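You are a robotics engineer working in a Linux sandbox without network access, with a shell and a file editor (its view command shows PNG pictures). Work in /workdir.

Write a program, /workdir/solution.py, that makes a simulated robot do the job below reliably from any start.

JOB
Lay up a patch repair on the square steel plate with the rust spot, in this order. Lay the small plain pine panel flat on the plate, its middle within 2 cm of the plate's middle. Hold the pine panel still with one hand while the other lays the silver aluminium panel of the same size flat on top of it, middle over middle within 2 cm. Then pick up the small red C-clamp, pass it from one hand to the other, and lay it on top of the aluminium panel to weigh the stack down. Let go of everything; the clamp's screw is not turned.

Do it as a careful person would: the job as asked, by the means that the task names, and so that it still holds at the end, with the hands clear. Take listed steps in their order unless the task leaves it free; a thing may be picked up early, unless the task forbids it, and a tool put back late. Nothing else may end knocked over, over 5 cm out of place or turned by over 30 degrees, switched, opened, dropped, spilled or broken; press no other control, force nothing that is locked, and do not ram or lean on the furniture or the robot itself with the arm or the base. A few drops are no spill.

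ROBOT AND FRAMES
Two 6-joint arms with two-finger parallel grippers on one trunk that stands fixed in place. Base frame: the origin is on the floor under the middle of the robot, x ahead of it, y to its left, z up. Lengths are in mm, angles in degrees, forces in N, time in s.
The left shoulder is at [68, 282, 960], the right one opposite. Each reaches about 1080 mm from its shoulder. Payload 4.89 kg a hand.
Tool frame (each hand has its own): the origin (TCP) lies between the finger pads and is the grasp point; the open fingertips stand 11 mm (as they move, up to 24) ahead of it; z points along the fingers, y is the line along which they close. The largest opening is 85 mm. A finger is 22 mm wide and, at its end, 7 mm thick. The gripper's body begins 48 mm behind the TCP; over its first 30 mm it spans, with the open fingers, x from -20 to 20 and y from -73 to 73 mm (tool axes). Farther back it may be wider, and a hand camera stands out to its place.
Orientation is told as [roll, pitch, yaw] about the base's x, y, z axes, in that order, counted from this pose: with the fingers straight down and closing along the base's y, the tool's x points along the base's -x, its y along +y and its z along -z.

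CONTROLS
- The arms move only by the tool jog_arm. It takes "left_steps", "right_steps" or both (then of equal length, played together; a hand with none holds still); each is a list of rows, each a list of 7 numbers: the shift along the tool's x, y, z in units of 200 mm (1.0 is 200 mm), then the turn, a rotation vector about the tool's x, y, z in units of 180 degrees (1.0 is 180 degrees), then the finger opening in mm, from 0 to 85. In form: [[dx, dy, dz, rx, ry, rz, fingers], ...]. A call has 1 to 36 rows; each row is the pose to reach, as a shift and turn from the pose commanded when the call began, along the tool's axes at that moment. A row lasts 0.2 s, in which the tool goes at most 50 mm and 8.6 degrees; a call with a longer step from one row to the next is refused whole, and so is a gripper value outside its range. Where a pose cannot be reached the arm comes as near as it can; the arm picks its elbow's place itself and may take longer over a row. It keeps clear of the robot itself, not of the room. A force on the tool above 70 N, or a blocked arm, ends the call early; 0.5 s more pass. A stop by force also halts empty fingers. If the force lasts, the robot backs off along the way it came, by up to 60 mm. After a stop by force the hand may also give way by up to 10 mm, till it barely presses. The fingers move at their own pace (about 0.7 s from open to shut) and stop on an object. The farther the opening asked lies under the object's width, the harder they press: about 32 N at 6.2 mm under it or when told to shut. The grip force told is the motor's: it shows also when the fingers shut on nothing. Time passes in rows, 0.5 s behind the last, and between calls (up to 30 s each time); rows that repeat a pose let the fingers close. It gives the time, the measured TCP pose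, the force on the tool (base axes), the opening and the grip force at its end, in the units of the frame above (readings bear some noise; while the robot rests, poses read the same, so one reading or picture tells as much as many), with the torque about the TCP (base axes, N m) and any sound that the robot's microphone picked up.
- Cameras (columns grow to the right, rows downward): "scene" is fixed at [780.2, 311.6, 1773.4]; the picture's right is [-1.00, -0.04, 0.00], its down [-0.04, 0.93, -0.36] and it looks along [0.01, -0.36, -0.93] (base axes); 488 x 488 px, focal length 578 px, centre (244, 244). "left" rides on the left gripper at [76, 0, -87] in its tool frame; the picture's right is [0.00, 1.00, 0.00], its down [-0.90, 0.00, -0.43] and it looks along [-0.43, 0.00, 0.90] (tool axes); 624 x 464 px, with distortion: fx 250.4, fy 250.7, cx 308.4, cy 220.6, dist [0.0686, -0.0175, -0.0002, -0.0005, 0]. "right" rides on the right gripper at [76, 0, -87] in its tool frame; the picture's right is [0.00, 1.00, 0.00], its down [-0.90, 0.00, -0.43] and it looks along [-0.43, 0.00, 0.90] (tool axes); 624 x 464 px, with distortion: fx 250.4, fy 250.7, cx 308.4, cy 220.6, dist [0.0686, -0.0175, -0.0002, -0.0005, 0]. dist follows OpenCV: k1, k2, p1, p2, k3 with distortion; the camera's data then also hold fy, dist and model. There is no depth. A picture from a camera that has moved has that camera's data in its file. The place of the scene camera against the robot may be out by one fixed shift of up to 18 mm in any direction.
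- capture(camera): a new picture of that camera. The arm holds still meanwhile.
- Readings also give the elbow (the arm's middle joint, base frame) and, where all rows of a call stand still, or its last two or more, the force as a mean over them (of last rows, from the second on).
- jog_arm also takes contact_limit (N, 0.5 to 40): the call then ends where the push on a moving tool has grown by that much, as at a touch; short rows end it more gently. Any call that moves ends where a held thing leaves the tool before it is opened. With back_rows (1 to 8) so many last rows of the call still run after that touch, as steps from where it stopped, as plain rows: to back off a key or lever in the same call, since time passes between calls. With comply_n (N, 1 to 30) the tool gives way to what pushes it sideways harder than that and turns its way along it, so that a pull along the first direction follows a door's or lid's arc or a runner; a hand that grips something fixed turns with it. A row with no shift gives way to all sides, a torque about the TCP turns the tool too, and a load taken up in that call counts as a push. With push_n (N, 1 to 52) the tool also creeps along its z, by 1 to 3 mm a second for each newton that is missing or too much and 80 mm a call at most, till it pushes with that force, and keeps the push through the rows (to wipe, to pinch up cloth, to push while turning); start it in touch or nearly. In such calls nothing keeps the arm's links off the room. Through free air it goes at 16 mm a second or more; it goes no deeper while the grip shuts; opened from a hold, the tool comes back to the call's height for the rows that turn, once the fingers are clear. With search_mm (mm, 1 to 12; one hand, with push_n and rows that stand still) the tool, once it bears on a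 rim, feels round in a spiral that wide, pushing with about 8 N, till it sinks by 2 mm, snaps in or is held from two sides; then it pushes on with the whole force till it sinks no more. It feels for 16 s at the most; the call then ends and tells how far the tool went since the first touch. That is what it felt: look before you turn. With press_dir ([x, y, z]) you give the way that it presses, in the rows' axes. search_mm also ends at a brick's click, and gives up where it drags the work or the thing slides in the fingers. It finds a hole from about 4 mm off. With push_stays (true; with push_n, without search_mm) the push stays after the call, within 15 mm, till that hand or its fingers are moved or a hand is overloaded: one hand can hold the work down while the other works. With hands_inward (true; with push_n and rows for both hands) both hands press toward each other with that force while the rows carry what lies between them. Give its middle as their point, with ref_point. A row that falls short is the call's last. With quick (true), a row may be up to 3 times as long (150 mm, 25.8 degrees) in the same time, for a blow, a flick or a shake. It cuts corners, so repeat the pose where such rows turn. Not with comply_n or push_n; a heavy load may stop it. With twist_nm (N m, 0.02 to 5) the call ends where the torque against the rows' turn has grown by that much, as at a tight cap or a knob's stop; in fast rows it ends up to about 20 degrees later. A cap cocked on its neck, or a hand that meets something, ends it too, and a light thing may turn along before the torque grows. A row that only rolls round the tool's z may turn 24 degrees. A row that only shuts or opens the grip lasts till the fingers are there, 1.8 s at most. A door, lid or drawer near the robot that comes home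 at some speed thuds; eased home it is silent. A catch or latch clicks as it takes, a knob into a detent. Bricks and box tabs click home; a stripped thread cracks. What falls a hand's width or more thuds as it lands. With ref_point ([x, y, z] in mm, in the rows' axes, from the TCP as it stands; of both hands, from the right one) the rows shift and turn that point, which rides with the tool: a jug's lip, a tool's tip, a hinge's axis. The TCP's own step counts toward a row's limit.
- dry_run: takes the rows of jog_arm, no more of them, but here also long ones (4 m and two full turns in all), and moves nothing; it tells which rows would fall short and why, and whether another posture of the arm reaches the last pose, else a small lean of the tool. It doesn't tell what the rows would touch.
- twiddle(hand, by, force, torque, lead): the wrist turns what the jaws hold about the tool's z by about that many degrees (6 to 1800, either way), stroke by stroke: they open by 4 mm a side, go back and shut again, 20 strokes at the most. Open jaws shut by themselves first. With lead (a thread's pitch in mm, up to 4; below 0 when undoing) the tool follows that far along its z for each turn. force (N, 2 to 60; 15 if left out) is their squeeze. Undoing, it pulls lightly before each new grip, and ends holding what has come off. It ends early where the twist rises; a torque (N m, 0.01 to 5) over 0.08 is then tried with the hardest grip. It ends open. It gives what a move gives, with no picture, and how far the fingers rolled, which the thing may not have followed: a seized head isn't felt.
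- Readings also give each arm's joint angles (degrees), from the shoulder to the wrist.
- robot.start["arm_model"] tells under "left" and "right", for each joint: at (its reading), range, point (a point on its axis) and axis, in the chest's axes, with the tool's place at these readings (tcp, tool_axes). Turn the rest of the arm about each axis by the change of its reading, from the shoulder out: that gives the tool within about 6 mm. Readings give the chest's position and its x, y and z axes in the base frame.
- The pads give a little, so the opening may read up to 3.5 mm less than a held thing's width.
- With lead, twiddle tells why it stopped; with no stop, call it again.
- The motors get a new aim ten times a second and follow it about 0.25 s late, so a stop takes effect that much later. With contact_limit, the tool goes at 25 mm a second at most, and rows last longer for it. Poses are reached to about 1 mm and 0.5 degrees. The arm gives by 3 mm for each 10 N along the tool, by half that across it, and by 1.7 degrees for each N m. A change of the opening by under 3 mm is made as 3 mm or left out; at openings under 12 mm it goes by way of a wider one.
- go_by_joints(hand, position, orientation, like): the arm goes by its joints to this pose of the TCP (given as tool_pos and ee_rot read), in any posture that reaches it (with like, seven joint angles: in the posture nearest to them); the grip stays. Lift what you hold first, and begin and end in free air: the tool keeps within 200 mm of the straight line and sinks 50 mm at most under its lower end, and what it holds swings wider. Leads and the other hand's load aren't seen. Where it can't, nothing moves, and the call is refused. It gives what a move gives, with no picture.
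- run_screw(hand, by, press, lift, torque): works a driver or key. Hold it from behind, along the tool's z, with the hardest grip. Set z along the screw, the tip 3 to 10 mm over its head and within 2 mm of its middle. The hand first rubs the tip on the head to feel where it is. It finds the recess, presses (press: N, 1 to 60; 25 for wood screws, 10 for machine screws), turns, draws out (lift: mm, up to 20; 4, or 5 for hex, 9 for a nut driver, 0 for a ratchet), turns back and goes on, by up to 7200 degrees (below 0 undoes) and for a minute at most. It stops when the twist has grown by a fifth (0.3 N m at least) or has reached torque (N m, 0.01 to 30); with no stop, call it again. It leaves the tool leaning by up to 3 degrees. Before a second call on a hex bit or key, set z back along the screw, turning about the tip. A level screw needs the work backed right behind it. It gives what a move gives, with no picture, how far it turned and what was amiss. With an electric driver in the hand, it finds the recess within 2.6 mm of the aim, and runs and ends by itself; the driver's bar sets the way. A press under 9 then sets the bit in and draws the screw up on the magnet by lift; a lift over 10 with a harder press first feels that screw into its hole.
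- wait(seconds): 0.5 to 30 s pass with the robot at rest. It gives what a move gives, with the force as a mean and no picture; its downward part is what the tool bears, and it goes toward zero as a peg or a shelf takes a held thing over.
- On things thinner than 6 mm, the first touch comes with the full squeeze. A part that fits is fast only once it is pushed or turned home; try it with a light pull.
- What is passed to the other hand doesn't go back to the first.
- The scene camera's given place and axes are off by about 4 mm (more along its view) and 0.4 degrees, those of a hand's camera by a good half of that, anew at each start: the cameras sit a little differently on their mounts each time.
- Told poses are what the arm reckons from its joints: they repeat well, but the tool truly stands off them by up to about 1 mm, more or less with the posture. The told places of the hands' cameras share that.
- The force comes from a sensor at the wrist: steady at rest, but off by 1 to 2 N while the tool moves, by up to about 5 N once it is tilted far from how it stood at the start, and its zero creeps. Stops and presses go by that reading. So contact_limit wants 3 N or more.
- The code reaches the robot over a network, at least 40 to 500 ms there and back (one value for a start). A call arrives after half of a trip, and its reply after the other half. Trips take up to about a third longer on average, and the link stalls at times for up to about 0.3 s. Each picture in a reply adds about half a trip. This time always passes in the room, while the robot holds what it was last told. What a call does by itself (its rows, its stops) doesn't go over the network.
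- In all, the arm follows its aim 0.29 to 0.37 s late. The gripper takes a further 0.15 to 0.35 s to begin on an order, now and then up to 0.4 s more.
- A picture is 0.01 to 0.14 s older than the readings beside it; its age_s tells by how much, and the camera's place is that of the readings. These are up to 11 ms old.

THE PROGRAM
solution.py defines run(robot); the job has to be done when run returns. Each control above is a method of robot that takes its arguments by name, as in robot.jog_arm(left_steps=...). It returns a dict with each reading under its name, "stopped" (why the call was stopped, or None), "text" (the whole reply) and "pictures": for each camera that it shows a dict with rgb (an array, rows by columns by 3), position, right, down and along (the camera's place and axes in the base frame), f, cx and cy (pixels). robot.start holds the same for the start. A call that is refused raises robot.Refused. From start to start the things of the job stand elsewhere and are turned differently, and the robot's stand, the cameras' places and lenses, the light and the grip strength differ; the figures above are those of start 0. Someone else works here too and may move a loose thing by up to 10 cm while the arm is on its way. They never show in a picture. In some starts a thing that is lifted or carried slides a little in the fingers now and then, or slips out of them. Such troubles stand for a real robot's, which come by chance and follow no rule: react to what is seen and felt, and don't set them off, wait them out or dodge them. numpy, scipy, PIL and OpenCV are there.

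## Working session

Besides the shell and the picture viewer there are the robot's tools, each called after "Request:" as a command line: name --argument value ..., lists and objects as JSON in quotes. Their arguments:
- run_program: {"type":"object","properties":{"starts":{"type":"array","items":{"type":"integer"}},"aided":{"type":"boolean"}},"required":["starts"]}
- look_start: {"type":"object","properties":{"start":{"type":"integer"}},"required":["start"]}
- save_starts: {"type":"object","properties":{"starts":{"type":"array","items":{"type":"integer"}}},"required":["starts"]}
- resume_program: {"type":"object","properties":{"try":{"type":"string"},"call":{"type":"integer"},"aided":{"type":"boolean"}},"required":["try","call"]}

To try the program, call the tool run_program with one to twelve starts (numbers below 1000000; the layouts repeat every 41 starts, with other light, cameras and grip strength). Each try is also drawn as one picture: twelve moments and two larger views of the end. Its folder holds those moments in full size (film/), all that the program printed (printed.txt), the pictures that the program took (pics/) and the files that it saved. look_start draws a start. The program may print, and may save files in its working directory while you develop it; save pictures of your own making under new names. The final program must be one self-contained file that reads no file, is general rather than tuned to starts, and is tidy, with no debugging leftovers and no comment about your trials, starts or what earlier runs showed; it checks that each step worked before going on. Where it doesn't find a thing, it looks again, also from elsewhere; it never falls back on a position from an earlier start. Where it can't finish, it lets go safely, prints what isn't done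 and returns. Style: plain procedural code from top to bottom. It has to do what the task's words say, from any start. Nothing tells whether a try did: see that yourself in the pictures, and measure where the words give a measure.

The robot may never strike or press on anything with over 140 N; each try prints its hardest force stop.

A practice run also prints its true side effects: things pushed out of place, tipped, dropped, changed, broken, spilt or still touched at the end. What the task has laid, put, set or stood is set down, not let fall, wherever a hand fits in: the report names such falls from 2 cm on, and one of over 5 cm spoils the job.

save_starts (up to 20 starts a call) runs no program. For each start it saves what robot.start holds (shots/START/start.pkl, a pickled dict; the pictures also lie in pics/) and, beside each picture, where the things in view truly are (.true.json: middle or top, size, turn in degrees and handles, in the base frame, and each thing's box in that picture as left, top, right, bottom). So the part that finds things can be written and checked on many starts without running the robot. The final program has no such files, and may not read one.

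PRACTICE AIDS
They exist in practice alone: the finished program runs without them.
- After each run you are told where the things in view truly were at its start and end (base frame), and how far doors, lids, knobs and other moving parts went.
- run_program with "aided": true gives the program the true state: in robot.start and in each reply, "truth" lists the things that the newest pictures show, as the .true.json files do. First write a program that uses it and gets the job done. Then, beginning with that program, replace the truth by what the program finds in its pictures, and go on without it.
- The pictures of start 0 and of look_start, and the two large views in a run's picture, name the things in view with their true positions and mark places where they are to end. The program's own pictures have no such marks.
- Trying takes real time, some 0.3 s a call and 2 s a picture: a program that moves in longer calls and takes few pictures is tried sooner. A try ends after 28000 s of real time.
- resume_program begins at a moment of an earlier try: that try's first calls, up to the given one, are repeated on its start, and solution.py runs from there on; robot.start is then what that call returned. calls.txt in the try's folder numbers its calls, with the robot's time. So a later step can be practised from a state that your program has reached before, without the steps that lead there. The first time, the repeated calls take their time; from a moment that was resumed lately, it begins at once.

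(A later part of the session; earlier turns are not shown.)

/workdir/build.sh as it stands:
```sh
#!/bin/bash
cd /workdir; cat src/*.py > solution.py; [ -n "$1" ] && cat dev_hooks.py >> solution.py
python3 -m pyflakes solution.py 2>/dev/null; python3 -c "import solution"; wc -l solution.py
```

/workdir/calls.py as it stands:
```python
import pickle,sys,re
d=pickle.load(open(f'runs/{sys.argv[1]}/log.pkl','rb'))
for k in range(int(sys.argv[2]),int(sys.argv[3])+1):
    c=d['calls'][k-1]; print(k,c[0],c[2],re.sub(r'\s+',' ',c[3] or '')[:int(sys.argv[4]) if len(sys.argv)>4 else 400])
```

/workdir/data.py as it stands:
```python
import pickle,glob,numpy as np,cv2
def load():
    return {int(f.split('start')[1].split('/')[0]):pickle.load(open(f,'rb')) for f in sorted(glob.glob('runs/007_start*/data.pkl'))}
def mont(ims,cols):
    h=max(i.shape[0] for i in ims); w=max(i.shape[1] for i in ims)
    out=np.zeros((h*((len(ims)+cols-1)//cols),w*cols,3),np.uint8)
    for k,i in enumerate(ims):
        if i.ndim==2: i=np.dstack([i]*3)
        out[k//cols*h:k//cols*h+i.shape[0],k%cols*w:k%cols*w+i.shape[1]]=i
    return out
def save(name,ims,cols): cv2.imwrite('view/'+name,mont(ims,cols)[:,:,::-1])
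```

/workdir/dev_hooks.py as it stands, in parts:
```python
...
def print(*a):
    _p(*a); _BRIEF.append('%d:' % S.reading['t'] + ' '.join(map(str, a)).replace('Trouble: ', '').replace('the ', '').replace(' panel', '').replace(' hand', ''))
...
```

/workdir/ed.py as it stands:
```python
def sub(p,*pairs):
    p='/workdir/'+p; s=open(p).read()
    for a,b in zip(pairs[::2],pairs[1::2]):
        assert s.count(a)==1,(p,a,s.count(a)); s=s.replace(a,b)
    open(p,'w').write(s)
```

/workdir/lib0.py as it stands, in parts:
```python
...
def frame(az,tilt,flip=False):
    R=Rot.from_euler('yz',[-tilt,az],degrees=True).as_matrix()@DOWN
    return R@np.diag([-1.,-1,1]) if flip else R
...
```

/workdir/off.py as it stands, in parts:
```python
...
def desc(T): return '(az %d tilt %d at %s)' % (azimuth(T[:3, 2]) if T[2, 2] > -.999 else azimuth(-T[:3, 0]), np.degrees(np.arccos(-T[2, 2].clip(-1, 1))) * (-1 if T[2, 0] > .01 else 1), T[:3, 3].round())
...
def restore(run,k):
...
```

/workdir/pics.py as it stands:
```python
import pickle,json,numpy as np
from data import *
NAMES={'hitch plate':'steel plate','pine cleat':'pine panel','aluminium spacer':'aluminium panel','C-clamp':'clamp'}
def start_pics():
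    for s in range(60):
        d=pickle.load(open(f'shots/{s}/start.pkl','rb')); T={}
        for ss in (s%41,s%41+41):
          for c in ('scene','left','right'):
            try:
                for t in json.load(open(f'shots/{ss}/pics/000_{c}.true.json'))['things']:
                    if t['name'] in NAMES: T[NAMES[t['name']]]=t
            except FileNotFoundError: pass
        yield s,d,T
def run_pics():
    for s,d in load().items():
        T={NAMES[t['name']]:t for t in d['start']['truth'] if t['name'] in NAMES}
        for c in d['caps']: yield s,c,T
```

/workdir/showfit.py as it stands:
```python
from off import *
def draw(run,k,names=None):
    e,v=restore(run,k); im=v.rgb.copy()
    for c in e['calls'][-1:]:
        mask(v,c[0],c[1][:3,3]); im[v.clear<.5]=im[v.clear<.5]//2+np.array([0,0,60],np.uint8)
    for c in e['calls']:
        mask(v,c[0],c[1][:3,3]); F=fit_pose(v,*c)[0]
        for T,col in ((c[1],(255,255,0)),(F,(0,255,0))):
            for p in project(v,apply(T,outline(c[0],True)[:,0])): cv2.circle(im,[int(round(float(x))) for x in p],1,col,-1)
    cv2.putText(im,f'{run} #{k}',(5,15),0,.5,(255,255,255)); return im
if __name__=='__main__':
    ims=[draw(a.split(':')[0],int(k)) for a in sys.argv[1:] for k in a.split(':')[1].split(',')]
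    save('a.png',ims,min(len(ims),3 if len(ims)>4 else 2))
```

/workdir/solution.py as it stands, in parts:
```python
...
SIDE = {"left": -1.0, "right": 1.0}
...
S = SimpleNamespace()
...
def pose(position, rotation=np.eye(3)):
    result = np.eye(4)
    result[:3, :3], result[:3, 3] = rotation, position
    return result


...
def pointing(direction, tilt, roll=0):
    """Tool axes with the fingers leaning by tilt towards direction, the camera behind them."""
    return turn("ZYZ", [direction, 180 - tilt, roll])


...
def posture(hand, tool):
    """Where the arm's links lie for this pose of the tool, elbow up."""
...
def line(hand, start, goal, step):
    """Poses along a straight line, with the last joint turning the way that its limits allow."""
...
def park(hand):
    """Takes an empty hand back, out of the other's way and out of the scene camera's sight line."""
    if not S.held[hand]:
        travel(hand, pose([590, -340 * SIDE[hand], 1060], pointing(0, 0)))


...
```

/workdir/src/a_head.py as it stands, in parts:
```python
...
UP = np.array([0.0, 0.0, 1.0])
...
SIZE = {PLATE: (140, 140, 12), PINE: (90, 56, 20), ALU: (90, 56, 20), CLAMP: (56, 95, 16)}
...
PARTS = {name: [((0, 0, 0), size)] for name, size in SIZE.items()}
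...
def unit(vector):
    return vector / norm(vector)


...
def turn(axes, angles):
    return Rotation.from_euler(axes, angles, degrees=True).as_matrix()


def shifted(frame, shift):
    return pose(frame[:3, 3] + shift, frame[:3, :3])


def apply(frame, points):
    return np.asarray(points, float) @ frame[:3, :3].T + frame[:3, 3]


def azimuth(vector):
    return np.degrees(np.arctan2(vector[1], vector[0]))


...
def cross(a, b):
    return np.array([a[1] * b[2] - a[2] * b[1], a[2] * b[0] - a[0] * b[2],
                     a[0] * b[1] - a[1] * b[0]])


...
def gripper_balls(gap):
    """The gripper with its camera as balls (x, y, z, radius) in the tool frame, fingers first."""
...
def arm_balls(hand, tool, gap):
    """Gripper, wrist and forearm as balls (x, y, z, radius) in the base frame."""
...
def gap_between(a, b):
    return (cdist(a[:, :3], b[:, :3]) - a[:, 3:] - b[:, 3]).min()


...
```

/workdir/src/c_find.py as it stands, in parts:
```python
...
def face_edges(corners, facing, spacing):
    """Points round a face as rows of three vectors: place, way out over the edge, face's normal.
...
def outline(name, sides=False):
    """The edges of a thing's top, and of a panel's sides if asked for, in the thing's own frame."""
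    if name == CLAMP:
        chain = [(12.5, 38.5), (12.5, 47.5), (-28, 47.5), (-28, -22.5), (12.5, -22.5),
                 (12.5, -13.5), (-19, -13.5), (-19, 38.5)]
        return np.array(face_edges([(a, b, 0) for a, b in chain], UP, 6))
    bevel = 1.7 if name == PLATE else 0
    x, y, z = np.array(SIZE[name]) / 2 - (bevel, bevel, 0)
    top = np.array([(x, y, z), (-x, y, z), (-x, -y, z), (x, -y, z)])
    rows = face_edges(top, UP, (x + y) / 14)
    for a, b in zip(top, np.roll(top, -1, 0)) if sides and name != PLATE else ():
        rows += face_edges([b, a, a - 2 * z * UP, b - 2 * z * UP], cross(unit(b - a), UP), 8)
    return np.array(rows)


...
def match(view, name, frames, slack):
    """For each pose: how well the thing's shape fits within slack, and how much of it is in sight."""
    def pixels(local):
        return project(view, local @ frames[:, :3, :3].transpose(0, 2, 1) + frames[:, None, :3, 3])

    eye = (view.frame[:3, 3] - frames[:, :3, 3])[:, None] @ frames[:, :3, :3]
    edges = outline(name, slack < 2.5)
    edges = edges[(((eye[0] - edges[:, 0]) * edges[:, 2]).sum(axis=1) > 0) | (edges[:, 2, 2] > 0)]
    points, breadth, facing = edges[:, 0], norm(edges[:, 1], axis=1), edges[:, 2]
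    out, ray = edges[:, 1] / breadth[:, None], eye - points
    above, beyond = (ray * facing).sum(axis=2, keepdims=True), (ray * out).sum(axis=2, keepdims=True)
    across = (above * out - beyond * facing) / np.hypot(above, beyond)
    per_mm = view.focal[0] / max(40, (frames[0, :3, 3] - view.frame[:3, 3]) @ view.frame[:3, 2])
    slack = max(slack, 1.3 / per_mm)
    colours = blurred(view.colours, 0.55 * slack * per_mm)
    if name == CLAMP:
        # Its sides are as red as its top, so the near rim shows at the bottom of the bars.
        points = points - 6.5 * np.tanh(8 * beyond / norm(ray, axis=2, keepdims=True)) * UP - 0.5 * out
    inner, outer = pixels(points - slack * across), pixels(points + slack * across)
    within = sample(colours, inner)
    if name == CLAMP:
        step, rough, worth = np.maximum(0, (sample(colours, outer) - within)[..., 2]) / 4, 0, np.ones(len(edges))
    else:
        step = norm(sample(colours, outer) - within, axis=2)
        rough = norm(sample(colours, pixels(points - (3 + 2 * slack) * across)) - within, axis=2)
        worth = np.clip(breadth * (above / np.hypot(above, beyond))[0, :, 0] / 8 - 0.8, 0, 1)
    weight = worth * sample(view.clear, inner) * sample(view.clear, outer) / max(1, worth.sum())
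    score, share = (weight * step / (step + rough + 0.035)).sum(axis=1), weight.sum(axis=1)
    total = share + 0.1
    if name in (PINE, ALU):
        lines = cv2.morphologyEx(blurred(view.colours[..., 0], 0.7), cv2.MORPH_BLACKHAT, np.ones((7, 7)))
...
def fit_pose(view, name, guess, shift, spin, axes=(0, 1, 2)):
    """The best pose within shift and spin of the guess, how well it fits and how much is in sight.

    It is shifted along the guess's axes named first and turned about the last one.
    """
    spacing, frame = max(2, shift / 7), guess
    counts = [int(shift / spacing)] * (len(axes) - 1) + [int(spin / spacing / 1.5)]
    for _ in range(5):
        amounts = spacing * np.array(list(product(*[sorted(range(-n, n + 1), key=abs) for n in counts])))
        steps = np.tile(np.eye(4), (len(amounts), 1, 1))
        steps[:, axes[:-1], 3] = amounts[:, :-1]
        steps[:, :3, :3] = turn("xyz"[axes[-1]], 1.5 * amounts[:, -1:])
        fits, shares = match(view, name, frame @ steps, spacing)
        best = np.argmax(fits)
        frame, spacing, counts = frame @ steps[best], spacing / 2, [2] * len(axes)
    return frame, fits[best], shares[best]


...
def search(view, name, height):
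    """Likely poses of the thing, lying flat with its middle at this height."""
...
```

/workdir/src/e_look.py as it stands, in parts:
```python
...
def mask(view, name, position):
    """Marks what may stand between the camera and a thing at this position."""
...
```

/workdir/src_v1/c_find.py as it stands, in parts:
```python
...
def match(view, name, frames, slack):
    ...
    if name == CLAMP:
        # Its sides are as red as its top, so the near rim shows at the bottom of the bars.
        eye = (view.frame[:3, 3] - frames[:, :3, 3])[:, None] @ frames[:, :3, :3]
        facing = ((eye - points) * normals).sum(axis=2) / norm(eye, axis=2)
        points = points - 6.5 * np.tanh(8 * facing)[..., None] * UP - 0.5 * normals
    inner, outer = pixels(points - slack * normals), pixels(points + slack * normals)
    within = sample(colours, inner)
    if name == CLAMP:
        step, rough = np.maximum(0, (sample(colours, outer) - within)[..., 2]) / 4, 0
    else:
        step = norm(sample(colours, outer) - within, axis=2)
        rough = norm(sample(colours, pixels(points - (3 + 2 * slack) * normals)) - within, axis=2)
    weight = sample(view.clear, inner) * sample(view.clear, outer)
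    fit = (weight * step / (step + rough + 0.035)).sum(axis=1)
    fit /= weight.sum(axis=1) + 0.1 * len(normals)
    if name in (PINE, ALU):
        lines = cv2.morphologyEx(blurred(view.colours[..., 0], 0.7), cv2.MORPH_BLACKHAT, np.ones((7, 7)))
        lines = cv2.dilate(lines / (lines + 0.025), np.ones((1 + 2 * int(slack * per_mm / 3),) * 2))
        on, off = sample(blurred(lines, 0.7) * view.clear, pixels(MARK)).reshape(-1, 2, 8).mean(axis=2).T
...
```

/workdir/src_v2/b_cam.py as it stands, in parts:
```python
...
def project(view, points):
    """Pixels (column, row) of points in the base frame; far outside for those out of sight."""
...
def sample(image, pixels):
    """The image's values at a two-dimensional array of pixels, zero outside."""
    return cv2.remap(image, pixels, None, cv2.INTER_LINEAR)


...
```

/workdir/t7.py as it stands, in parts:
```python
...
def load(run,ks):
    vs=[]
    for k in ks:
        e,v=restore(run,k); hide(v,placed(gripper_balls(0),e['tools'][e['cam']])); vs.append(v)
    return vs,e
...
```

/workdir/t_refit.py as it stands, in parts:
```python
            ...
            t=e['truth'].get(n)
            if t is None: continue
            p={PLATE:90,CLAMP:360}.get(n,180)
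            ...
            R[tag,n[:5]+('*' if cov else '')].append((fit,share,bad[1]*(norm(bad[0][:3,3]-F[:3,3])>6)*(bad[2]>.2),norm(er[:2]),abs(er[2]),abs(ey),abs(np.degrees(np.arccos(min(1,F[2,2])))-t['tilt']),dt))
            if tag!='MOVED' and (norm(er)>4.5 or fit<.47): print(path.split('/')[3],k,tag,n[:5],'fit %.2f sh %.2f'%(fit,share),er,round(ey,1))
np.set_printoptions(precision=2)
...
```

```bash
cd /workdir && python3 calls.py 017_start3 80 84 700; OMP_NUM_THREADS=1 python3 showfit.py 017_start1:26,27,28,29,30,31
```

```text
80 jog_arm {} t: 164.3 left_tool_pos: [589.4, 339.7, 1059.7] left_ee_rot: [0.0, 0.0, -0.1] left_force: [0.4, 0.4, 0.3] left_mean force: [0.56, 0.42, 0.25] left_wrist_torque: [-0.06, 0.07, 0.0] left_finger_gap: 64.8 left_grasp_force: 0.1 left_joint angles: [-5.9, 4.8, 0.0, 97.3, 102.0, 90.0, -6.0] left_elbow: [96.1, 416.9, 1384.2] right_tool_pos: [826.1, -336.4, 834.6] right_ee_rot: [-0.1, 9.9, -17.8] right_force: [-1.4, 0.4, 0.8] right_mean force: [-0.48, 0.12, 0.43] right_wrist_torque: [0.06, -0.2, 0.06] right_finger_gap: 56.0 right_grasp_force: 36.4 right_joint angles: [-4.5, 51.3, 0.0, 59.0, 100.6, 87.8, 13.1] right_elbow: [391.0, -439.1, 1225.9] right joints allow a turn about the tool's z of: [160.0,
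81 jog_arm {} t: 166.0 left_tool_pos: [589.5, 339.7, 1059.7] left_ee_rot: [0.0, 0.0, -0.1] left_force: [0.7, 0.5, 0.4] left_wrist_torque: [-0.07, 0.1, 0.0] left_finger_gap: 64.8 left_grasp_force: 0.2 left_joint angles: [-5.9, 4.8, 0.0, 97.3, 102.0, 90.0, -6.0] left_elbow: [96.1, 416.9, 1384.2] right_tool_pos: [826.2, -336.2, 869.0] right_ee_rot: [-0.1, 9.9, -17.8] right_force: [0.1, -0.9, -3.2] right_wrist_torque: [0.11, -0.02, -0.02] right_finger_gap: 56.0 right_grasp_force: 36.9 right_joint angles: [-4.5, 49.6, 0.0, 56.9, 96.8, 87.8, 13.1] right_elbow: [383.1, -438.0, 1236.0] right joints allow a turn about the tool's z of: [160.0, -180.0] chest position: [-0.1, 0.0, 960.1] chest axes: [[1.0, 0.0, -0.00
82 jog_arm {} t: 167.4 left_tool_pos: [589.5, 339.7, 1059.7] left_ee_rot: [0.0, 0.0, -0.1] left_force: [0.8, 0.4, 0.2] left_wrist_torque: [-0.06, 0.12, 0.01] left_finger_gap: 64.8 left_grasp_force: 0.0 left_joint angles: [-5.9, 4.8, 0.0, 97.3, 102.0, 90.0, -6.0] left_elbow: [96.1, 416.9, 1384.2] right_tool_pos: [854.1, -361.3, 872.3] right_ee_rot: [-0.1, 10.0, -17.8] right_force: [-0.7, 0.0, -2.6] right_wrist_torque: [-0.01, -0.1, 0.0] right_finger_gap: 56.0 right_grasp_force: 36.9 right_joint angles: [-6.1, 53.8, 0.0, 48.5, 92.5, 88.1, 11.5] right_elbow: [402.0, -449.0, 1211.1] right joints allow a turn about the tool's z of: [160.0, -180.0] chest position: [-0.1, 0.0, 960.1] chest axes: [[1.0, 0.0, -0.0
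83 jog_arm {} t: 173.6 left_tool_pos: [792.7, -126.7, 896.6] left_ee_rot: [4.3, 63.7, -144.2] left_force: [0.6, 4.5, 4.1] left_wrist_torque: [-0.44, 0.42, -0.32] left_finger_gap: 64.8 left_grasp_force: 0.0 left_joint angles: [41.3, 70.1, 0.0, 43.1, 144.8, 148.7, -123.7] left_elbow: [356.1, 150.9, 1105.0] left hand out of reach, approached as far as the arm can: row 26 (row 26: the arm would meet the robot's body; short by 10.0 mm and 2.0 degrees) right_tool_pos: [854.1, -361.1, 872.5] right_ee_rot: [-0.1, 9.9, -17.8] right_force: [-0.5, -0.1, -2.3] right_wrist_torque: [-0.01, -0.07, 0.0] right_finger_gap: 56.0 right_grasp_force: 36.3 right_joint angles: [-6.0, 53.8, 0.0, 48.5, 92.5, 88.1, 11.5] right_elbo
84 jog_arm {} t: 179.9 left_tool_pos: [588.7, 339.3, 1060.9] left_ee_rot: [0.1, -0.2, -0.2] left_force: [0.8, -0.3, 0.3] left_wrist_torque: [0.05, 0.11, 0.01] left_finger_gap: 64.8 left_grasp_force: 0.1 left_joint angles: [-5.8, 4.5, 0.0, 97.5, 102.2, 90.1, -6.0] left_elbow: [94.1, 415.9, 1384.0] right_tool_pos: [854.2, -361.0, 872.5] right_ee_rot: [-0.1, 9.9, -17.8] right_force: [-0.1, 0.1, -2.3] right_wrist_torque: [-0.04, -0.04, 0.02] right_finger_gap: 56.0 right_grasp_force: 37.3 right_joint angles: [-6.0, 53.8, 0.0, 48.5, 92.5, 88.1, 11.5] right_elbow: [402.0, -449.0, 1211.1] left joints allow a turn about the tool's z of: [170.0, -180.0] chest position: [-0.1, 0.0, 960.1] chest axes: [[1.0, 0.0001, 
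```

View /workdir/view/a.png

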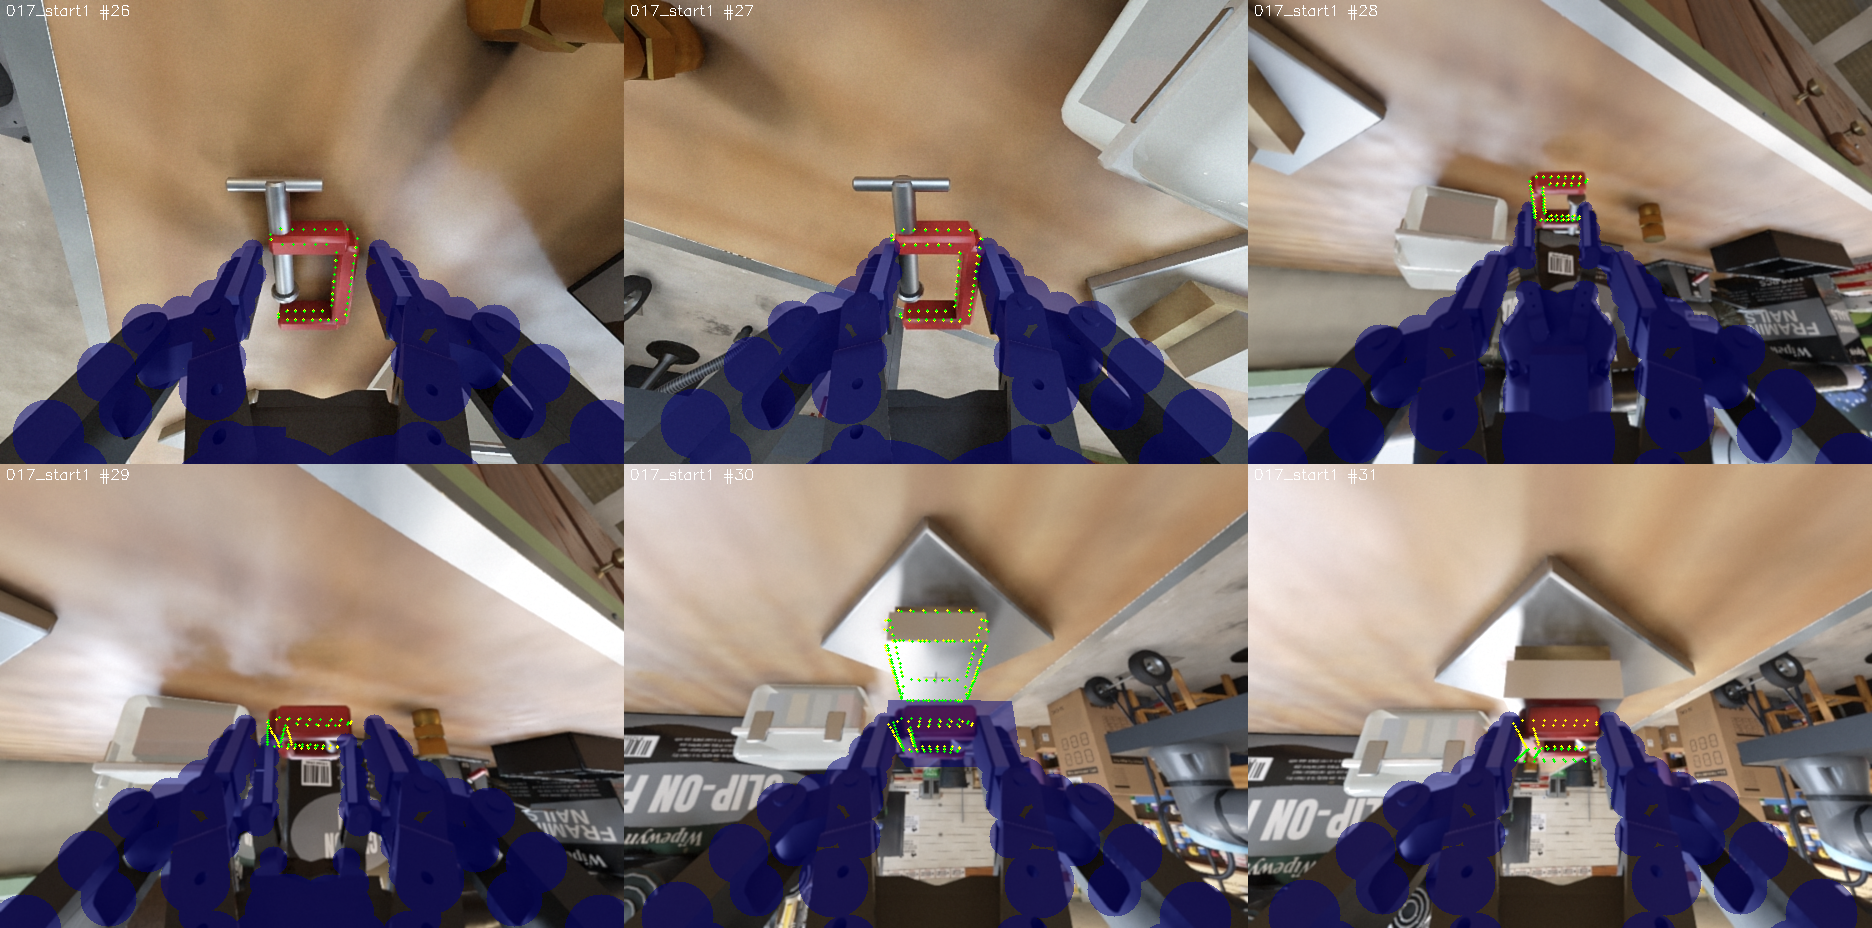

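```bash
cd /workdir; ./build.sh dev; cat >> solution.py <<'E'
def first_look():
    rng = np.random.default_rng(1); out = []
    for hand in SIDE: park(hand)
    for k in range(260):
        hand = 'left' if k % 2 else 'right'
        while True:
            T = pose([rng.uniform(700, 1050), rng.uniform(-200, 300) if hand == 'left' else rng.uniform(-450, 250), rng.uniform(840, 930)],
                     pointing(rng.uniform(-180, 180), rng.choice([-1, 1]) * rng.uniform(20, 68), rng.choice([0, 0, 90, 270])))
            if not posture(hand, T).reachable: continue
            P = line(hand, S.aim[hand], T, 35)
            if len(P) <= 36 and all(posture(hand, p).reachable for p in P): break
        rows = []
        for g in P:
            st = inv(S.aim[hand]) @ g
            rows.append([*map(float, st[:3, 3] / 200), *map(float, Rotation.from_matrix(st[:3, :3]).as_rotvec() / np.pi), 65])
        try: txt = S.robot.r.dry_run(**{hand + '_steps': rows})['text']
        except S.robot.Refused as e: txt = 'REFUSED ' + str(e)
        out.append((hand, P, txt))
    pickle.dump(out, open('dry.pkl', 'wb'))
    raise RuntimeError('ok')
traceback.format_exc = lambda: 'done'
E
```

```text
1346 solution.py
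```

Request:
run_program --starts '[3]' --aided true

```text
start 3: the program ran to its end; ended at 51 s after 262 calls; force stops 0; side effects: none; picture: runs/018_start3/film.png
truly, at the start (base frame, mm): pine cleat middle [780.0, -230.0, 820.0], turned 0.0 degrees; hitch plate middle [882.0, -80.0, 816.0], turned -167.0 degrees; aluminium spacer middle [745.0, -339.0, 820.0], turned 0.0 degrees; C-clamp middle [734.0, 43.0, 818.0], turned -16.0 degrees; screw assortment box middle [955.0, 174.0, 855.0], turned 8.0 degrees; pipe coupling middle [825.0, 380.0, 832.0], turned -107.0 degrees
truly, at the end (base frame, mm): pine cleat middle [780.0, -230.0, 820.0], turned 0.0 degrees; hitch plate middle [882.0, -80.0, 816.0], turned -167.0 degrees; aluminium spacer middle [745.0, -339.0, 820.0], turned 0.0 degrees; C-clamp middle [734.0, 43.0, 818.0], turned -16.0 degrees; pipe coupling middle [825.0, 380.0, 832.0], turned -107.0 degrees
4:done | cpu 3 pics 0
```

```bash
cd /workdir && cat > t10.py <<'E'
from off import *
import re,collections
D=pickle.load(open('runs/018_start3/dry.pkl','rb'))
C=collections.Counter(re.sub(r'[-\d.]+','N',t)[:170] for h,P,t in D)
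for k,v in C.most_common(7): print(v,k)
print([t for h,P,t in D if 'body' in t][0][:600])
E
python3 t10.py
```

```text
250 every row is in reach
2 left hand would fall short: row N, N (row N: joint N at its end (N is at the shoulder); short by N mm and N degrees; another posture of the arm reaches the last pose)
2 left hand would fall short: row N (row N: joint N at its end (N is at the shoulder); short by N mm and N degrees; another posture of the arm reaches the last pose)
1 left hand would fall short: row N (row N: the arm would meet the robot's body; short by N mm and N degrees; no clear posture reaches the last pose from here; it does with
1 right hand would fall short: row N, N, N, N, N (row N: joint N at its end (N is at the shoulder); short by N mm and N degrees; no clear posture reaches the last pose from
1 right hand would fall short: row N, N (row N: joint N at its end (N is at the shoulder); short by N mm and N degrees; another posture of the arm reaches the last pose)
1 left hand would fall short: row N, N (row N: the arm would meet the other arm; short by N mm and N degrees; no clear posture reaches the last pose from here; it does with
left hand would fall short: row 10 (row 10: the arm would meet the robot's body; short by 7.0 mm and 1.0 degrees; no clear posture reaches the last pose from here; it does with the tool turned by [-14.0, 5.0, 0.0] degrees about the base axes)
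```

```bash
cd /workdir && cat > t10.py <<'E'
from off import *
import re,collections
D=pickle.load(open('runs/018_start3/dry.pkl','rb'))
def feats(h,T):
    a=posture(h,T); b=arm_balls(h,T,65); n=len(gripper_balls(65))
    g=b[:n]; g=g[gripper_balls(65)[:,2]>-140]
    sw=azimuth(a.elbow-S.shoulder[h])*SIDE[h]
    return np.array([gap_between(g,b[n+4:]),T[:3,2]@a.inward,a.roll,sw,a.elbow[2],a.stretch,a.bend[2],a.link[2]*100])
OK=[]
for h,P,t in D:
    if t.startswith('every'): OK.append(feats(h,P[-1]))
    else:
        m=re.search(r'\(row (\d+): ([^;]*);',t); k=int(m.group(1))-1
        print(h,k,len(P),m.group(2)[:40],desc(P[k]),feats(h,P[k]).round(2))
T=pose([792.7,-126.7,896.6],turn('xyz',[4.3,63.7,-144.2])@np.diag([-1.,1,-1])); print('run',feats('left',T))
OK=np.array(OK); print(OK.min(0),OK.max(0)); print(OK[np.argsort(OK[:,0])[:5]]); print(OK[np.argsort(-OK[:,3])[:6]])
d=pickle.load(open('runs/014_start1/log.pkl','rb'))['log']
e=d[27]; R=shifted(e['tools']['right'],(0,0,0)); R[:3,3]=(833,-16,877.5); L=e['tools']['left']
a,b=arm_balls('right',R,56),arm_balls('left',L,56); n=len(gripper_balls(56)); print('arms',gap_between(a,b),gap_between(a[n-10:],b[n-10:]),gap_between(a[n:],b[n:]),feats('right',R))
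E
python3 t10.py
```

```text
left 28 30 joint 3 at its end (1 is at the shoulder (az -100 tilt 32 at [ 789. -179.  904.]) [  68.7    0.5 -159.1   23.3 1131.   790.8 1094.    13.7]
left 23 25 joint 6 at its end (1 is at the shoulder (az -98 tilt 21 at [726. -78. 934.]) [  71.4    0.4 -158.9   21.4 1256.1  708.7 1150.9    8.8]
left 9 10 the arm would meet the robot's body (az 69 tilt 66 at [750.  98. 914.]) [  21.4   -0.9   26.3   31.4 1204.5  713.9 1050.3  -40.7]
right 27 32 joint 3 at its end (1 is at the shoulder (az -60 tilt -60 at [698.  34. 886.]) [  19.9   -0.9 -128.8   40.8 1182.2  730.7 1037.4  -32.9]
right 28 30 joint 6 at its end (1 is at the shoulder (az 7 tilt -37 at [751. 145. 884.]) [  72.2   -0.3 -151.6   35.  1217.2  680.8 1021.5   55.7]
left 25 26 joint 6 at its end (1 is at the shoulder (az 89 tilt 20 at [812.  31. 872.]) [  70.7   -0.3 -155.    23.6 1131.2  795.4 1112.9  -15. ]
left 24 26 the arm would meet the other arm (az 32 tilt -46 at [ 731. -150.  876.]) [  51.5   -0.7 -106.6   42.6 1162.8  739.6 1017.    26.4]
left 21 24 the arm would meet the robot's body (az 52 tilt -61 at [829. 201. 892.]) [  23.2   -0.8 -114.4   20.9 1209.8  648.   962.4   46. ]
left 25 26 joint 6 at its end (1 is at the shoulder (az 88 tilt 37 at [740. 239. 867.]) [  59.1   -0.6 -162.6   15.5 1264.8  651.6 1078.1  -18. ]
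right 30 31 joint 6 at its end (1 is at the shoulder (az 86 tilt 66 at [ 810. -310.  882.]) [  62.8    0.9  144.8  -18.9 1242.   653.4 1032.7  -52.8]
run [  20.1   -0.9 -123.7   41.3 1104.7  760.2  951.    52.5]
[ -15.    -0.9 -166.6  -26.6  989.2  374.4  873.1  -82.1] [  76.4    0.9  166.5   44.8 1333.   812.2 1181.7   91. ]
[[ -15.    -0.9   -5.6   39.7 1116.9  773.2 1008.6    9. ]
 [ -10.7   -0.9  -20.9    6.5 1194.3  704.  1012.7   30.9]
 [  -4.8   -0.8  -47.3   44.8 1112.4  751.4  945.3   64.5]
 [  -4.5   -0.8  -45.7   10.3 1240.6  693.4 1090.   -60.3]
 [   3.5   -0.8  -23.3   30.9 1215.1  656.4  983.1   31.6]]
[[  -4.8   -0.8  -47.3   44.8 1112.4  751.4  945.3   64.5]
 [  56.6   -0.6 -115.9   40.7 1209.3  702.5 1040.3   28.8]
 [  26.7   -0.9  -91.    40.4 1112.6  779.2 1017.9    1.5]
 [ -15.    -0.9   -5.6   39.7 1116.9  773.2 1008.6    9. ]
 [  18.5   -0.6  -55.6   39.7 1203.9  677.8  990.9   68.3]
 [  37.2   -0.8 -131.6   37.3 1155.6  738.   999.6   56.1]]
arms 35.42261494776908 72.74801726502272 173.73170560765016 [  74.2    0.2  -84.    15.9 1180.2  765.5 1113.9    1.8]
```

```bash
cd /workdir && cat >> t10.py <<'E'
np.set_printoptions(precision=2)
print('----'); print(np.sort(OK[:,1])[:22]); print(np.sort(abs(OK[:,2]))[-25:])
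for h,P,t in D:
    if not t.startswith('every'):
        m=re.search(r'\(row (\d+): ([^;]*); (short[^;]*)',t); k=int(m.group(1))-1
        print(m.group(2)[:22],m.group(3),feats(h,P[k])[1:3],'end',feats(h,P[-1])[1:3])
E
python3 t10.py | sed -n '/----/,$p'; python3 t_plan.py 2>&1 | tail -3; cat t_plan.py
```

```text
----
[-0.92 -0.88 -0.88 -0.86 -0.85 -0.82 -0.81 -0.79 -0.78 -0.78 -0.78 -0.77 -0.77 -0.77 -0.76 -0.76 -0.76 -0.75 -0.74 -0.73 -0.72 -0.71]
[149.75 149.85 151.35 152.3  152.44 152.45 152.47 153.01 153.35 153.96 154.6  158.03 159.54 159.99 160.58 160.94 161.19 161.36 161.66 161.71 162.4  163.01 164.63 166.54
 166.65]
joint 3 at its end (1  short by 12.0 mm and 200.0 degrees [   0.52 -159.07] end [   0.54 -164.35]
joint 6 at its end (1  short by 2.0 mm and 24.0 degrees [   0.36 -158.89] end [   0.37 -165.27]
the arm would meet the short by 7.0 mm and 1.0 degrees [-0.9  26.34] end [-0.9  26.34]
joint 3 at its end (1  short by 14.0 mm and 286.0 degrees [  -0.86 -128.75] end [  -0.9 -146.3]
joint 6 at its end (1  short by 3.0 mm and 31.0 degrees [  -0.28 -151.62] end [  -0.3  -156.65]
joint 6 at its end (1  short by 2.0 mm and 28.0 degrees [  -0.33 -155.01] end [  -0.33 -155.01]
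the arm would meet the short by 22.0 mm and 5.0 degrees [  -0.7  -106.62] end [  -0.72 -110.65]
the arm would meet the short by 8.0 mm and 3.0 degrees [  -0.84 -114.36] end [  -0.88 -124.23]
joint 6 at its end (1  short by 2.0 mm and 18.0 degrees [  -0.58 -162.64] end [  -0.58 -162.64]
joint 6 at its end (1  short by 1.0 mm and 22.0 degrees [  0.88 144.79] end [  0.88 144.79]
exec(''.join(open('src/'+f).read() for f in ('a_head.py','b_cam.py','c_find.py','d_room.py')))
import study,sys,time
from pics import NAMES
S.shoulder={h:np.array([60,-420*SIDE[h],960.]) for h in SIDE}
def desc(T): return '(az %d tilt %d)'%(azimuth(T[:3,2]) if T[2,2]>-.999 else azimuth(-T[:3,0]),np.degrees(np.arccos(-T[2,2]))*(-1 if T[2,0]>.01 else 1))
def world(s):
    th,cl=study.layout(s); S.things={}; S.laid=[]
    taken=np.zeros(GRID_SHAPE,bool); cl=cl[((cl>GRID_CORNER)&(cl<GRID_CORNER+5*GRID_SHAPE)).all(1)]; taken[tuple(grid_cells(cl).T)]=True
    S.clutter=distance_transform_edt(~np.logical_or.accumulate(taken[...,::-1],axis=2)[...,::-1],5).astype(np.float32)
    S.things={NAMES[n]:pose(t['centre'],turn('z',t['yaw'])) for n,t in th.items() if n in NAMES}
def plan_all(s):
    t0=time.time(); c,p=plan_pine(); out=f'{s:2d} pine {c:.1f} {time.time()-t0:.0f}s'
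    if c==np.inf: return out
    src,grip,goal=p; out+=desc(goal@grip); S.things[PINE]=goal; S.laid=[PINE]; t0=time.time()
    picks=panel_picks(ALU,S.things); c,p=cheapest(plan_alu(w,picks,pr) for w in both_ways(goal) for pr in (False,True))
    out+=f' | alu {c:.1f} {time.time()-t0:.0f}s'
    if c==np.inf: return out
    out+=f" {'PRESS' if p.pressing else 'grip'} {desc(p.pine@p.holder)} off {norm(p.alu[:2,3]):.0f} lay{desc(p.pine@p.alu@p.grip)} sh {p.grip[0,3]:.0f}"
    S.things[ALU]=p.pine@p.alu; S.laid=[PINE,ALU]; t0=time.time(); c,p=plan_clamp(list(SIDE))
    out+=f' | clamp {c:.1f} {time.time()-t0:.0f}s'
    if c==np.inf: return out
    g,a,b,m=p; return out+f" {g} {'S1' if a[1,3]<20 else 'S2'}{desc(S.things[CLAMP]@a)} meet {m[1,3]:.0f},{m[2,3]:.0f}{desc(m@b)}"
if __name__=='__main__':
  for s in map(int,sys.argv[1:]): world(s); print(plan_all(s),flush=True)
```

```bash
cd /workdir && export OMP_NUM_THREADS=1; sed -i "s/if t is None: continue/if t is None or (len(sys.argv)>0 and n!=CLAMP): continue/; s/if tag!='MOVED' and (norm(er)>4.5 or fit<.47)/if tag!='MOVED' and (norm(er)>5.5 or fit<.44)/" t_refit.py; python3 t_refit.py 00 010 011 012 013 014 017 | tail -22; python3 - <<'E'
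from ed import sub
sub('src/c_find.py','''    """The edges of a thing's top, and of a panel's sides if asked for, in the thing's own frame."""
    if name == CLAMP:
''','''    """The edges of a thing's top, and of its sides if asked for, in the thing's own frame."""
    if name == CLAMP and not sides:
''','''    bevel = 1.7 if name == PLATE else 0
    x, y, z = np.array(SIZE[name]) / 2 - (bevel, bevel, 0)
    top = np.array([(x, y, z), (-x, y, z), (-x, -y, z), (x, -y, z)])
    rows = face_edges(top, UP, (x + y) / 14)
    for a, b in zip(top, np.roll(top, -1, 0)) if sides and name != PLATE else ():
        rows += face_edges([b, a, a - 2 * z * UP, b - 2 * z * UP], cross(unit(b - a), UP), 8)
    return np.array(rows)
''','''    rows, bevel = [], {PLATE: (1.7, 1.7, 0), CLAMP: 0.6}.get(name, 0)
    for middle, size in PARTS[name]:
        x, y, z = np.array(size) / 2 - bevel
        top = np.array([(x, y, z), (-x, y, z), (-x, -y, z), (x, -y, z)]) + middle
        rows += face_edges(top, UP, max(5, (x + y) / 14))
        for a, b in zip(top, np.roll(top, -1, 0)) if sides and name != PLATE else ():
            rows += face_edges([b, a, a - 2 * z * UP, b - 2 * z * UP], cross(unit(b - a), UP), 7)
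    return np.array(rows)


def against_bars(eye, points):
    """Which of these points, in the clamp's frame, lie in line with a bar as seen from the eye."""
    hit = False
    for middle, size in PARTS[CLAMP]:
        near, far = [(middle + sign * (np.array(size) / 2 - 0.6) - eye) / (points - eye + 1e-9) for sign in (-1, 1)]
        hit |= np.minimum(near, far).max(axis=1) < np.maximum(near, far).min(axis=1)
    return hit
''','''    edges = outline(name, slack < 2.5)
''','''    close = slack < 2.5
    edges = outline(name, close)
''','''    if name == CLAMP:
        # Its sides''','''    if name == CLAMP and not close:
        # Its sides''','''        step, rough, worth = np.maximum(0, (sample(colours, outer) - within)[..., 2]) / 4, 0, np.ones(len(edges))
''','''        step, rough = np.maximum(0, (sample(colours, outer) - within)[..., 2]) / 4, 0
        worth = ~against_bars(eye[0], points + (slack + 1) * across[0]) if close else np.ones(len(edges))
''')
E
echo; python3 t_refit.py 00 010 011 012 013 014 017 | tail -22
```

```text
014_start5 24 SEAT clamp fit 0.43 sh 0.87 [ 0.7 -3.5 -2.6] 0.1
014_start5 26 fit6 clamp fit 0.52 sh 0.86 [ 7.8  6.6 -2.9] -8.3
014_start5 27 SEAT clamp fit 0.49 sh 0.76 [ -1.2 -14.3 -12. ] -0.1
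017_start1 29 fit6 clamp fit 0.53 sh 0.69 [ 7.2 -4.1 -1.6] -10.1
017_start1 30 SEAT clamp fit 0.42 sh 0.97 [-0.5 14.4 -0.8] -0.8
017_start1 31 SEAT clamp fit 0.34 sh 1.00 [ 0.3 15.2  4.8] -1.4
('MOVED', 'clamp') 5 fit [0.61 0.61] share 1.0 bad [0.32 0.37] err mean [29.89 18.33 22.72 33.17] max [30.51 18.64 23.96 33.17]
('SEAT', 'clamp') 7 fit [0.34 0.49] share 0.76 bad [0.43 0.49] err mean [7.83 3.55 0.59 5.91] max [15.24 11.96  1.41 18.74]
('fit12', 'clamp') 6 fit [0.54 0.6 ] share 0.84 bad [0.25 0.25] err mean [2.35 0.35 0.89 0.19] max [3.18 1.46 1.45 0.98]
('fit24', 'clamp') 56 fit [0.54 0.68] share 1.0 bad [0.32 0.41] err mean [1.24 0.   0.58 0.  ] max [2.51 0.   2.44 0.  ]
('fit6', 'clamp') 6 fit [0.51 0.53] share 0.69 bad [0.32 0.36] err mean [4.42 1.27 3.85 0.19] max [10.18  2.92 10.08  0.98]

014_start5 24 SEAT clamp fit 0.49 sh 0.83 [ 0.7 -7.8 -3.8] 0.1
014_start5 26 fit6 clamp fit 0.61 sh 0.77 [-6.   3.4 -2.7] 8.9
014_start5 27 SEAT clamp fit 0.64 sh 0.78 [ 15.1   5.8 -13. ] -0.1
017_start1 30 SEAT clamp fit 0.65 sh 0.89 [ 2.8 -3.7 -8.9] -0.8
017_start1 31 SEAT clamp fit 0.62 sh 0.86 [ 4.1 -7.  -7.8] -1.4
('MOVED', 'clamp') 5 fit [0.57 0.58] share 1.0 bad [0.31 0.37] err mean [30.38 18.51 23.74 33.17] max [31.38 19.1  24.32 33.17]
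('SEAT', 'clamp') 7 fit [0.49 0.62] share 0.78 bad [0.46 0.56] err mean [6.47 5.25 0.59 5.56] max [16.19 12.98  1.41 13.42]
('fit12', 'clamp') 6 fit [0.53 0.6 ] share 0.78 bad [0.23 0.23] err mean [2.51 0.36 0.92 0.19] max [3.24 1.49 2.17 0.98]
('fit24', 'clamp') 56 fit [0.57 0.63] share 1.0 bad [0.3  0.39] err mean [1.73 0.   0.42 0.  ] max [2.5  0.   1.84 0.  ]
('fit6', 'clamp') 6 fit [0.49 0.6 ] share 0.71 bad [0.46 0.5 ] err mean [3.66 1.11 2.29 0.19] max [6.9  2.73 8.91 0.98]
```

```bash
cd /workdir && export OMP_NUM_THREADS=1; cat > t11.py <<'E'
from off import *
ims=[]
for run,k in (('014_start5',24),('014_start5',26),('014_start5',27),('017_start1',29),('017_start1',30),('017_start1',31),('014_start1',31),('014_start1',34)):
    e,v=restore(run,k); c=[c for c in e['calls'] if c[0]==CLAMP][0]; t=e['truth'][CLAMP]
    mask(v,CLAMP,c[1][:3,3]); F,fit,sh=fit_pose(v,*c)
    T=pose(t['centre'],turn('z',t['yaw'])); T2,f2,_=fit_pose(v,CLAMP,T,0.1,.1,(0,1,2,0))
    print(run,k,t['tilt'],'belief %.2f true %.2f near true %.2f best %.2f'%(match(v,CLAMP,c[1][None],1)[0][0],match(v,CLAMP,T[None],1)[0][0],f2,fit),T2[:3,3]-t['centre'])
    m=project(v,T[:3,3][None])[0].astype(int); im=cv2.resize(v.rgb[m[1]-60:m[1]+60,m[0]-78:m[0]+78],None,fx=3,fy=3)
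    for G,col in ((T,(255,255,0)),(F,(0,255,0))):
        E=outline(CLAMP,True); eye=(v.frame[:3,3]-G[:3,3])@G[:3,:3]
        P=E[:,0][~against_bars(eye,E[:,0]+1.5*E[:,1]/norm(E[:,1],axis=1)[:,None]+1.5*E[:,2])]
        for p in project(v,apply(G,P)): cv2.circle(im,[int(x) for x in (p-m+(78.5,60.5))*3],2,col,-1)
    ims.append(im)
save('a.png',ims,4)
E
python3 t11.py
```

```text
014_start5 24 4 belief 0.08 true 0.31 near true 0.49 best 0.49 [-1.2 -0.8 -0.2]
014_start5 26 4 belief 0.53 true 0.32 near true 0.55 best 0.61 [ 0.4  1.8 -2.6]
014_start5 27 2 belief 0.40 true 0.50 near true 0.54 best 0.64 [-1.9 -3.3 -0.5]
017_start1 29 0 belief 0.51 true 0.51 near true 0.61 best 0.61 [-1.3  0.7 -0.8]
017_start1 30 0 belief 0.43 true 0.53 near true 0.56 best 0.65 [-0.8 -3.7  1.2]
017_start1 31 0 belief 0.37 true 0.49 near true 0.56 best 0.62 [ 0.6 -2.8  0.5]
014_start1 31 4 belief 0.16 true 0.29 near true 0.60 best 0.60 [ 0.4 -2.5 -0. ]
014_start1 34 1 belief 0.56 true 0.57 near true 0.56 best 0.56 [ 1.2 -1.3  0.6]
```

View /workdir/view/a.png

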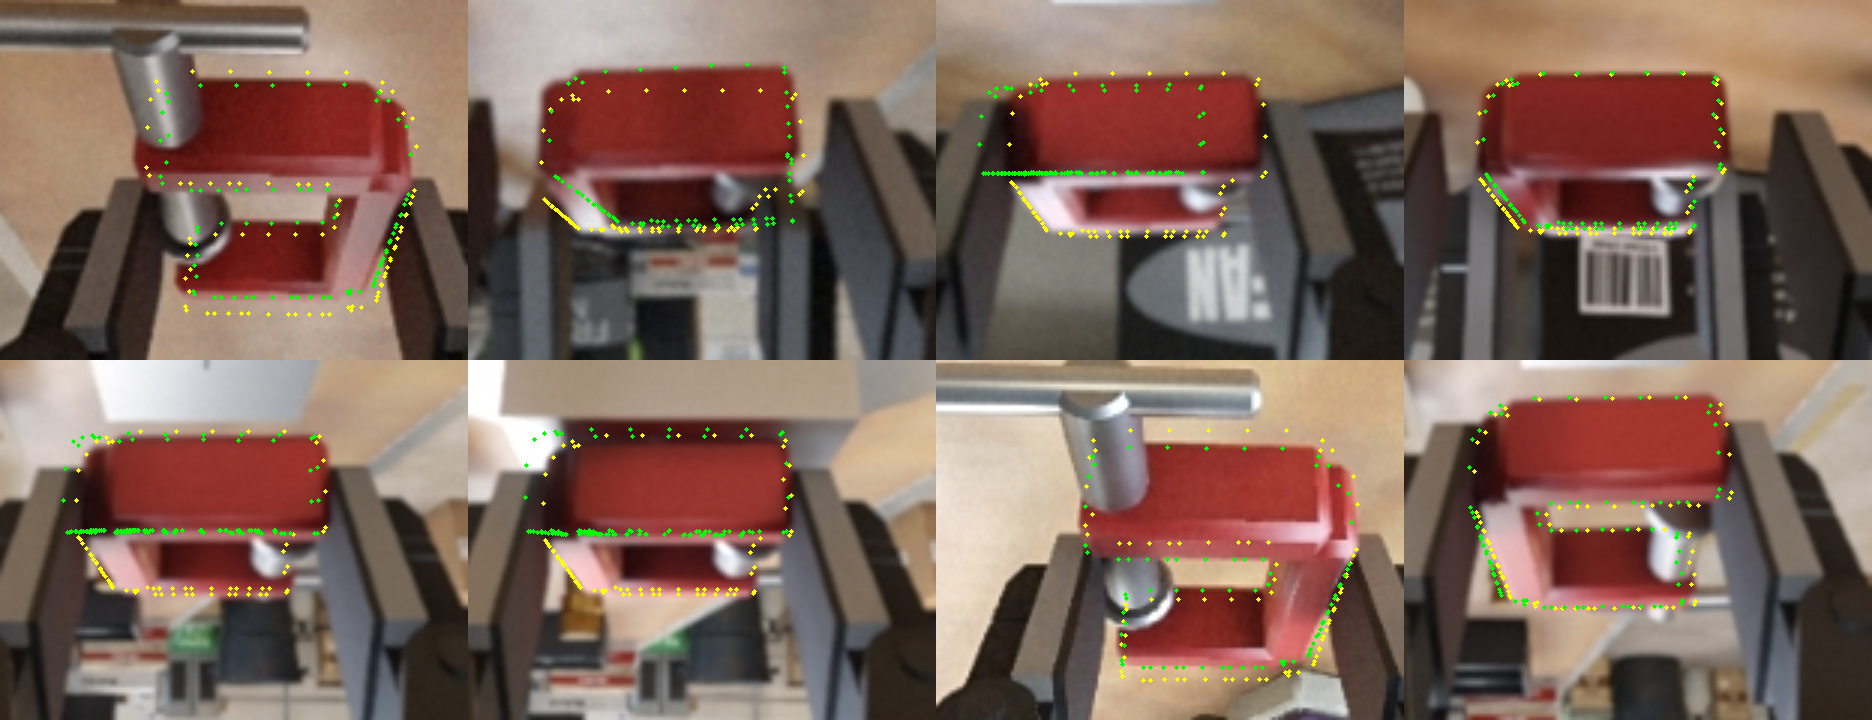

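```bash
cd /workdir && export OMP_NUM_THREADS=1; python3 - <<'E'
from ed import sub
sub('src/c_find.py','''        step, rough = np.maximum(0, (sample(colours, outer) - within)[..., 2]) / 4, 0
        worth = ~against_bars(eye[0], points + (slack + 1) * across[0]) if close else np.ones(len(edges))
''','''        around = sample(colours, outer)[..., 2]
        worth = np.ones(len(edges))
        if close:
            around = np.minimum(around, sample(colours, pixels(points + 5 * across))[..., 2])
            worth = norm(np.cross(np.cross(out, facing), ray[0]), axis=1) / norm(ray[0], axis=1)
            for reach in (slack + 1, 6):
                worth *= ~against_bars(eye[0], points + reach * across[0])
        step, rough = np.maximum(0, np.minimum(around, -0.05) - within[..., 2]) / 4, 0
''','''    It is shifted along the guess's axes named first and turned about the last one.
''','''    It is shifted along the guess's axes named first and turned about the last one. Of poses
    that fit about equally well, the one nearest to the guess is taken.
''','''        fits, shares = match(view, name, frame @ steps, spacing)
        best = np.argmax(fits)
''','''        fits, shares = match(view, name, frame @ steps, spacing)
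        change = inv(guess) @ frame @ steps
        away = norm(change[:, :3, 3], axis=1) + 40 * norm(change[:, :3, :3] - np.eye(3), axis=(1, 2))
        best = np.argmax(fits - 0.07 * away / (shift + spin + 10))
''')
E
python3 t11.py; python3 t_refit.py 00 010 011 012 013 014 017 | tail -12
```

```text
014_start5 24 4 belief 0.10 true 0.31 near true 0.50 best 0.53 [ 0.2 -3.  -1.4]
014_start5 26 4 belief 0.56 true 0.35 near true 0.59 best 0.60 [ 0.2 -0.1 -2. ]
014_start5 27 2 belief 0.39 true 0.50 near true 0.60 best 0.50 [-0.  -0.  -1.4]
017_start1 29 0 belief 0.57 true 0.58 near true 0.66 best 0.64 [-0.1  0.4 -1. ]
017_start1 30 0 belief 0.47 true 0.53 near true 0.57 best 0.49 [-1.7 -0.8  0.8]
017_start1 31 0 belief 0.34 true 0.48 near true 0.54 best 0.48 [-0.1 -0.1 -0.1]
014_start1 31 4 belief 0.16 true 0.23 near true 0.58 best 0.58 [ 0.2 -1.5  0.6]
014_start1 34 1 belief 0.54 true 0.57 near true 0.55 best 0.53 [ 0.3 -0.1  0.2]
014_start5 24 SEAT clamp fit 0.53 sh 0.89 [ 0.7 -7.1 -3.5] 0.1
014_start5 27 SEAT clamp fit 0.50 sh 0.81 [13.5  3.8 -3.6] -0.1
('MOVED', 'clamp') 5 fit [0.55 0.56] share 1.0 bad [0.29 0.38] err mean [30.46 18.55 23.88 33.17] max [31.75 19.29 25.04 33.17]
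('SEAT', 'clamp') 7 fit [0.48 0.53] share 0.81 bad [0.37 0.43] err mean [5.09 1.13 0.59 0.74] max [14.03  3.62  1.41  1.08]
('fit12', 'clamp') 6 fit [0.53 0.61] share 0.85 bad [0.21 0.22] err mean [2.32 0.36 0.51 0.19] max [3.24 1.5  1.8  0.98]
('fit24', 'clamp') 56 fit [0.57 0.64] share 1.0 bad [0.26 0.39] err mean [1.74 0.   0.36 0.  ] max [2.63 0.   1.52 0.  ]
('fit6', 'clamp') 6 fit [0.5  0.59] share 0.82 bad [0.43 0.45] err mean [3.04 0.8  0.83 0.19] max [4.01 2.63 2.92 0.98]
```

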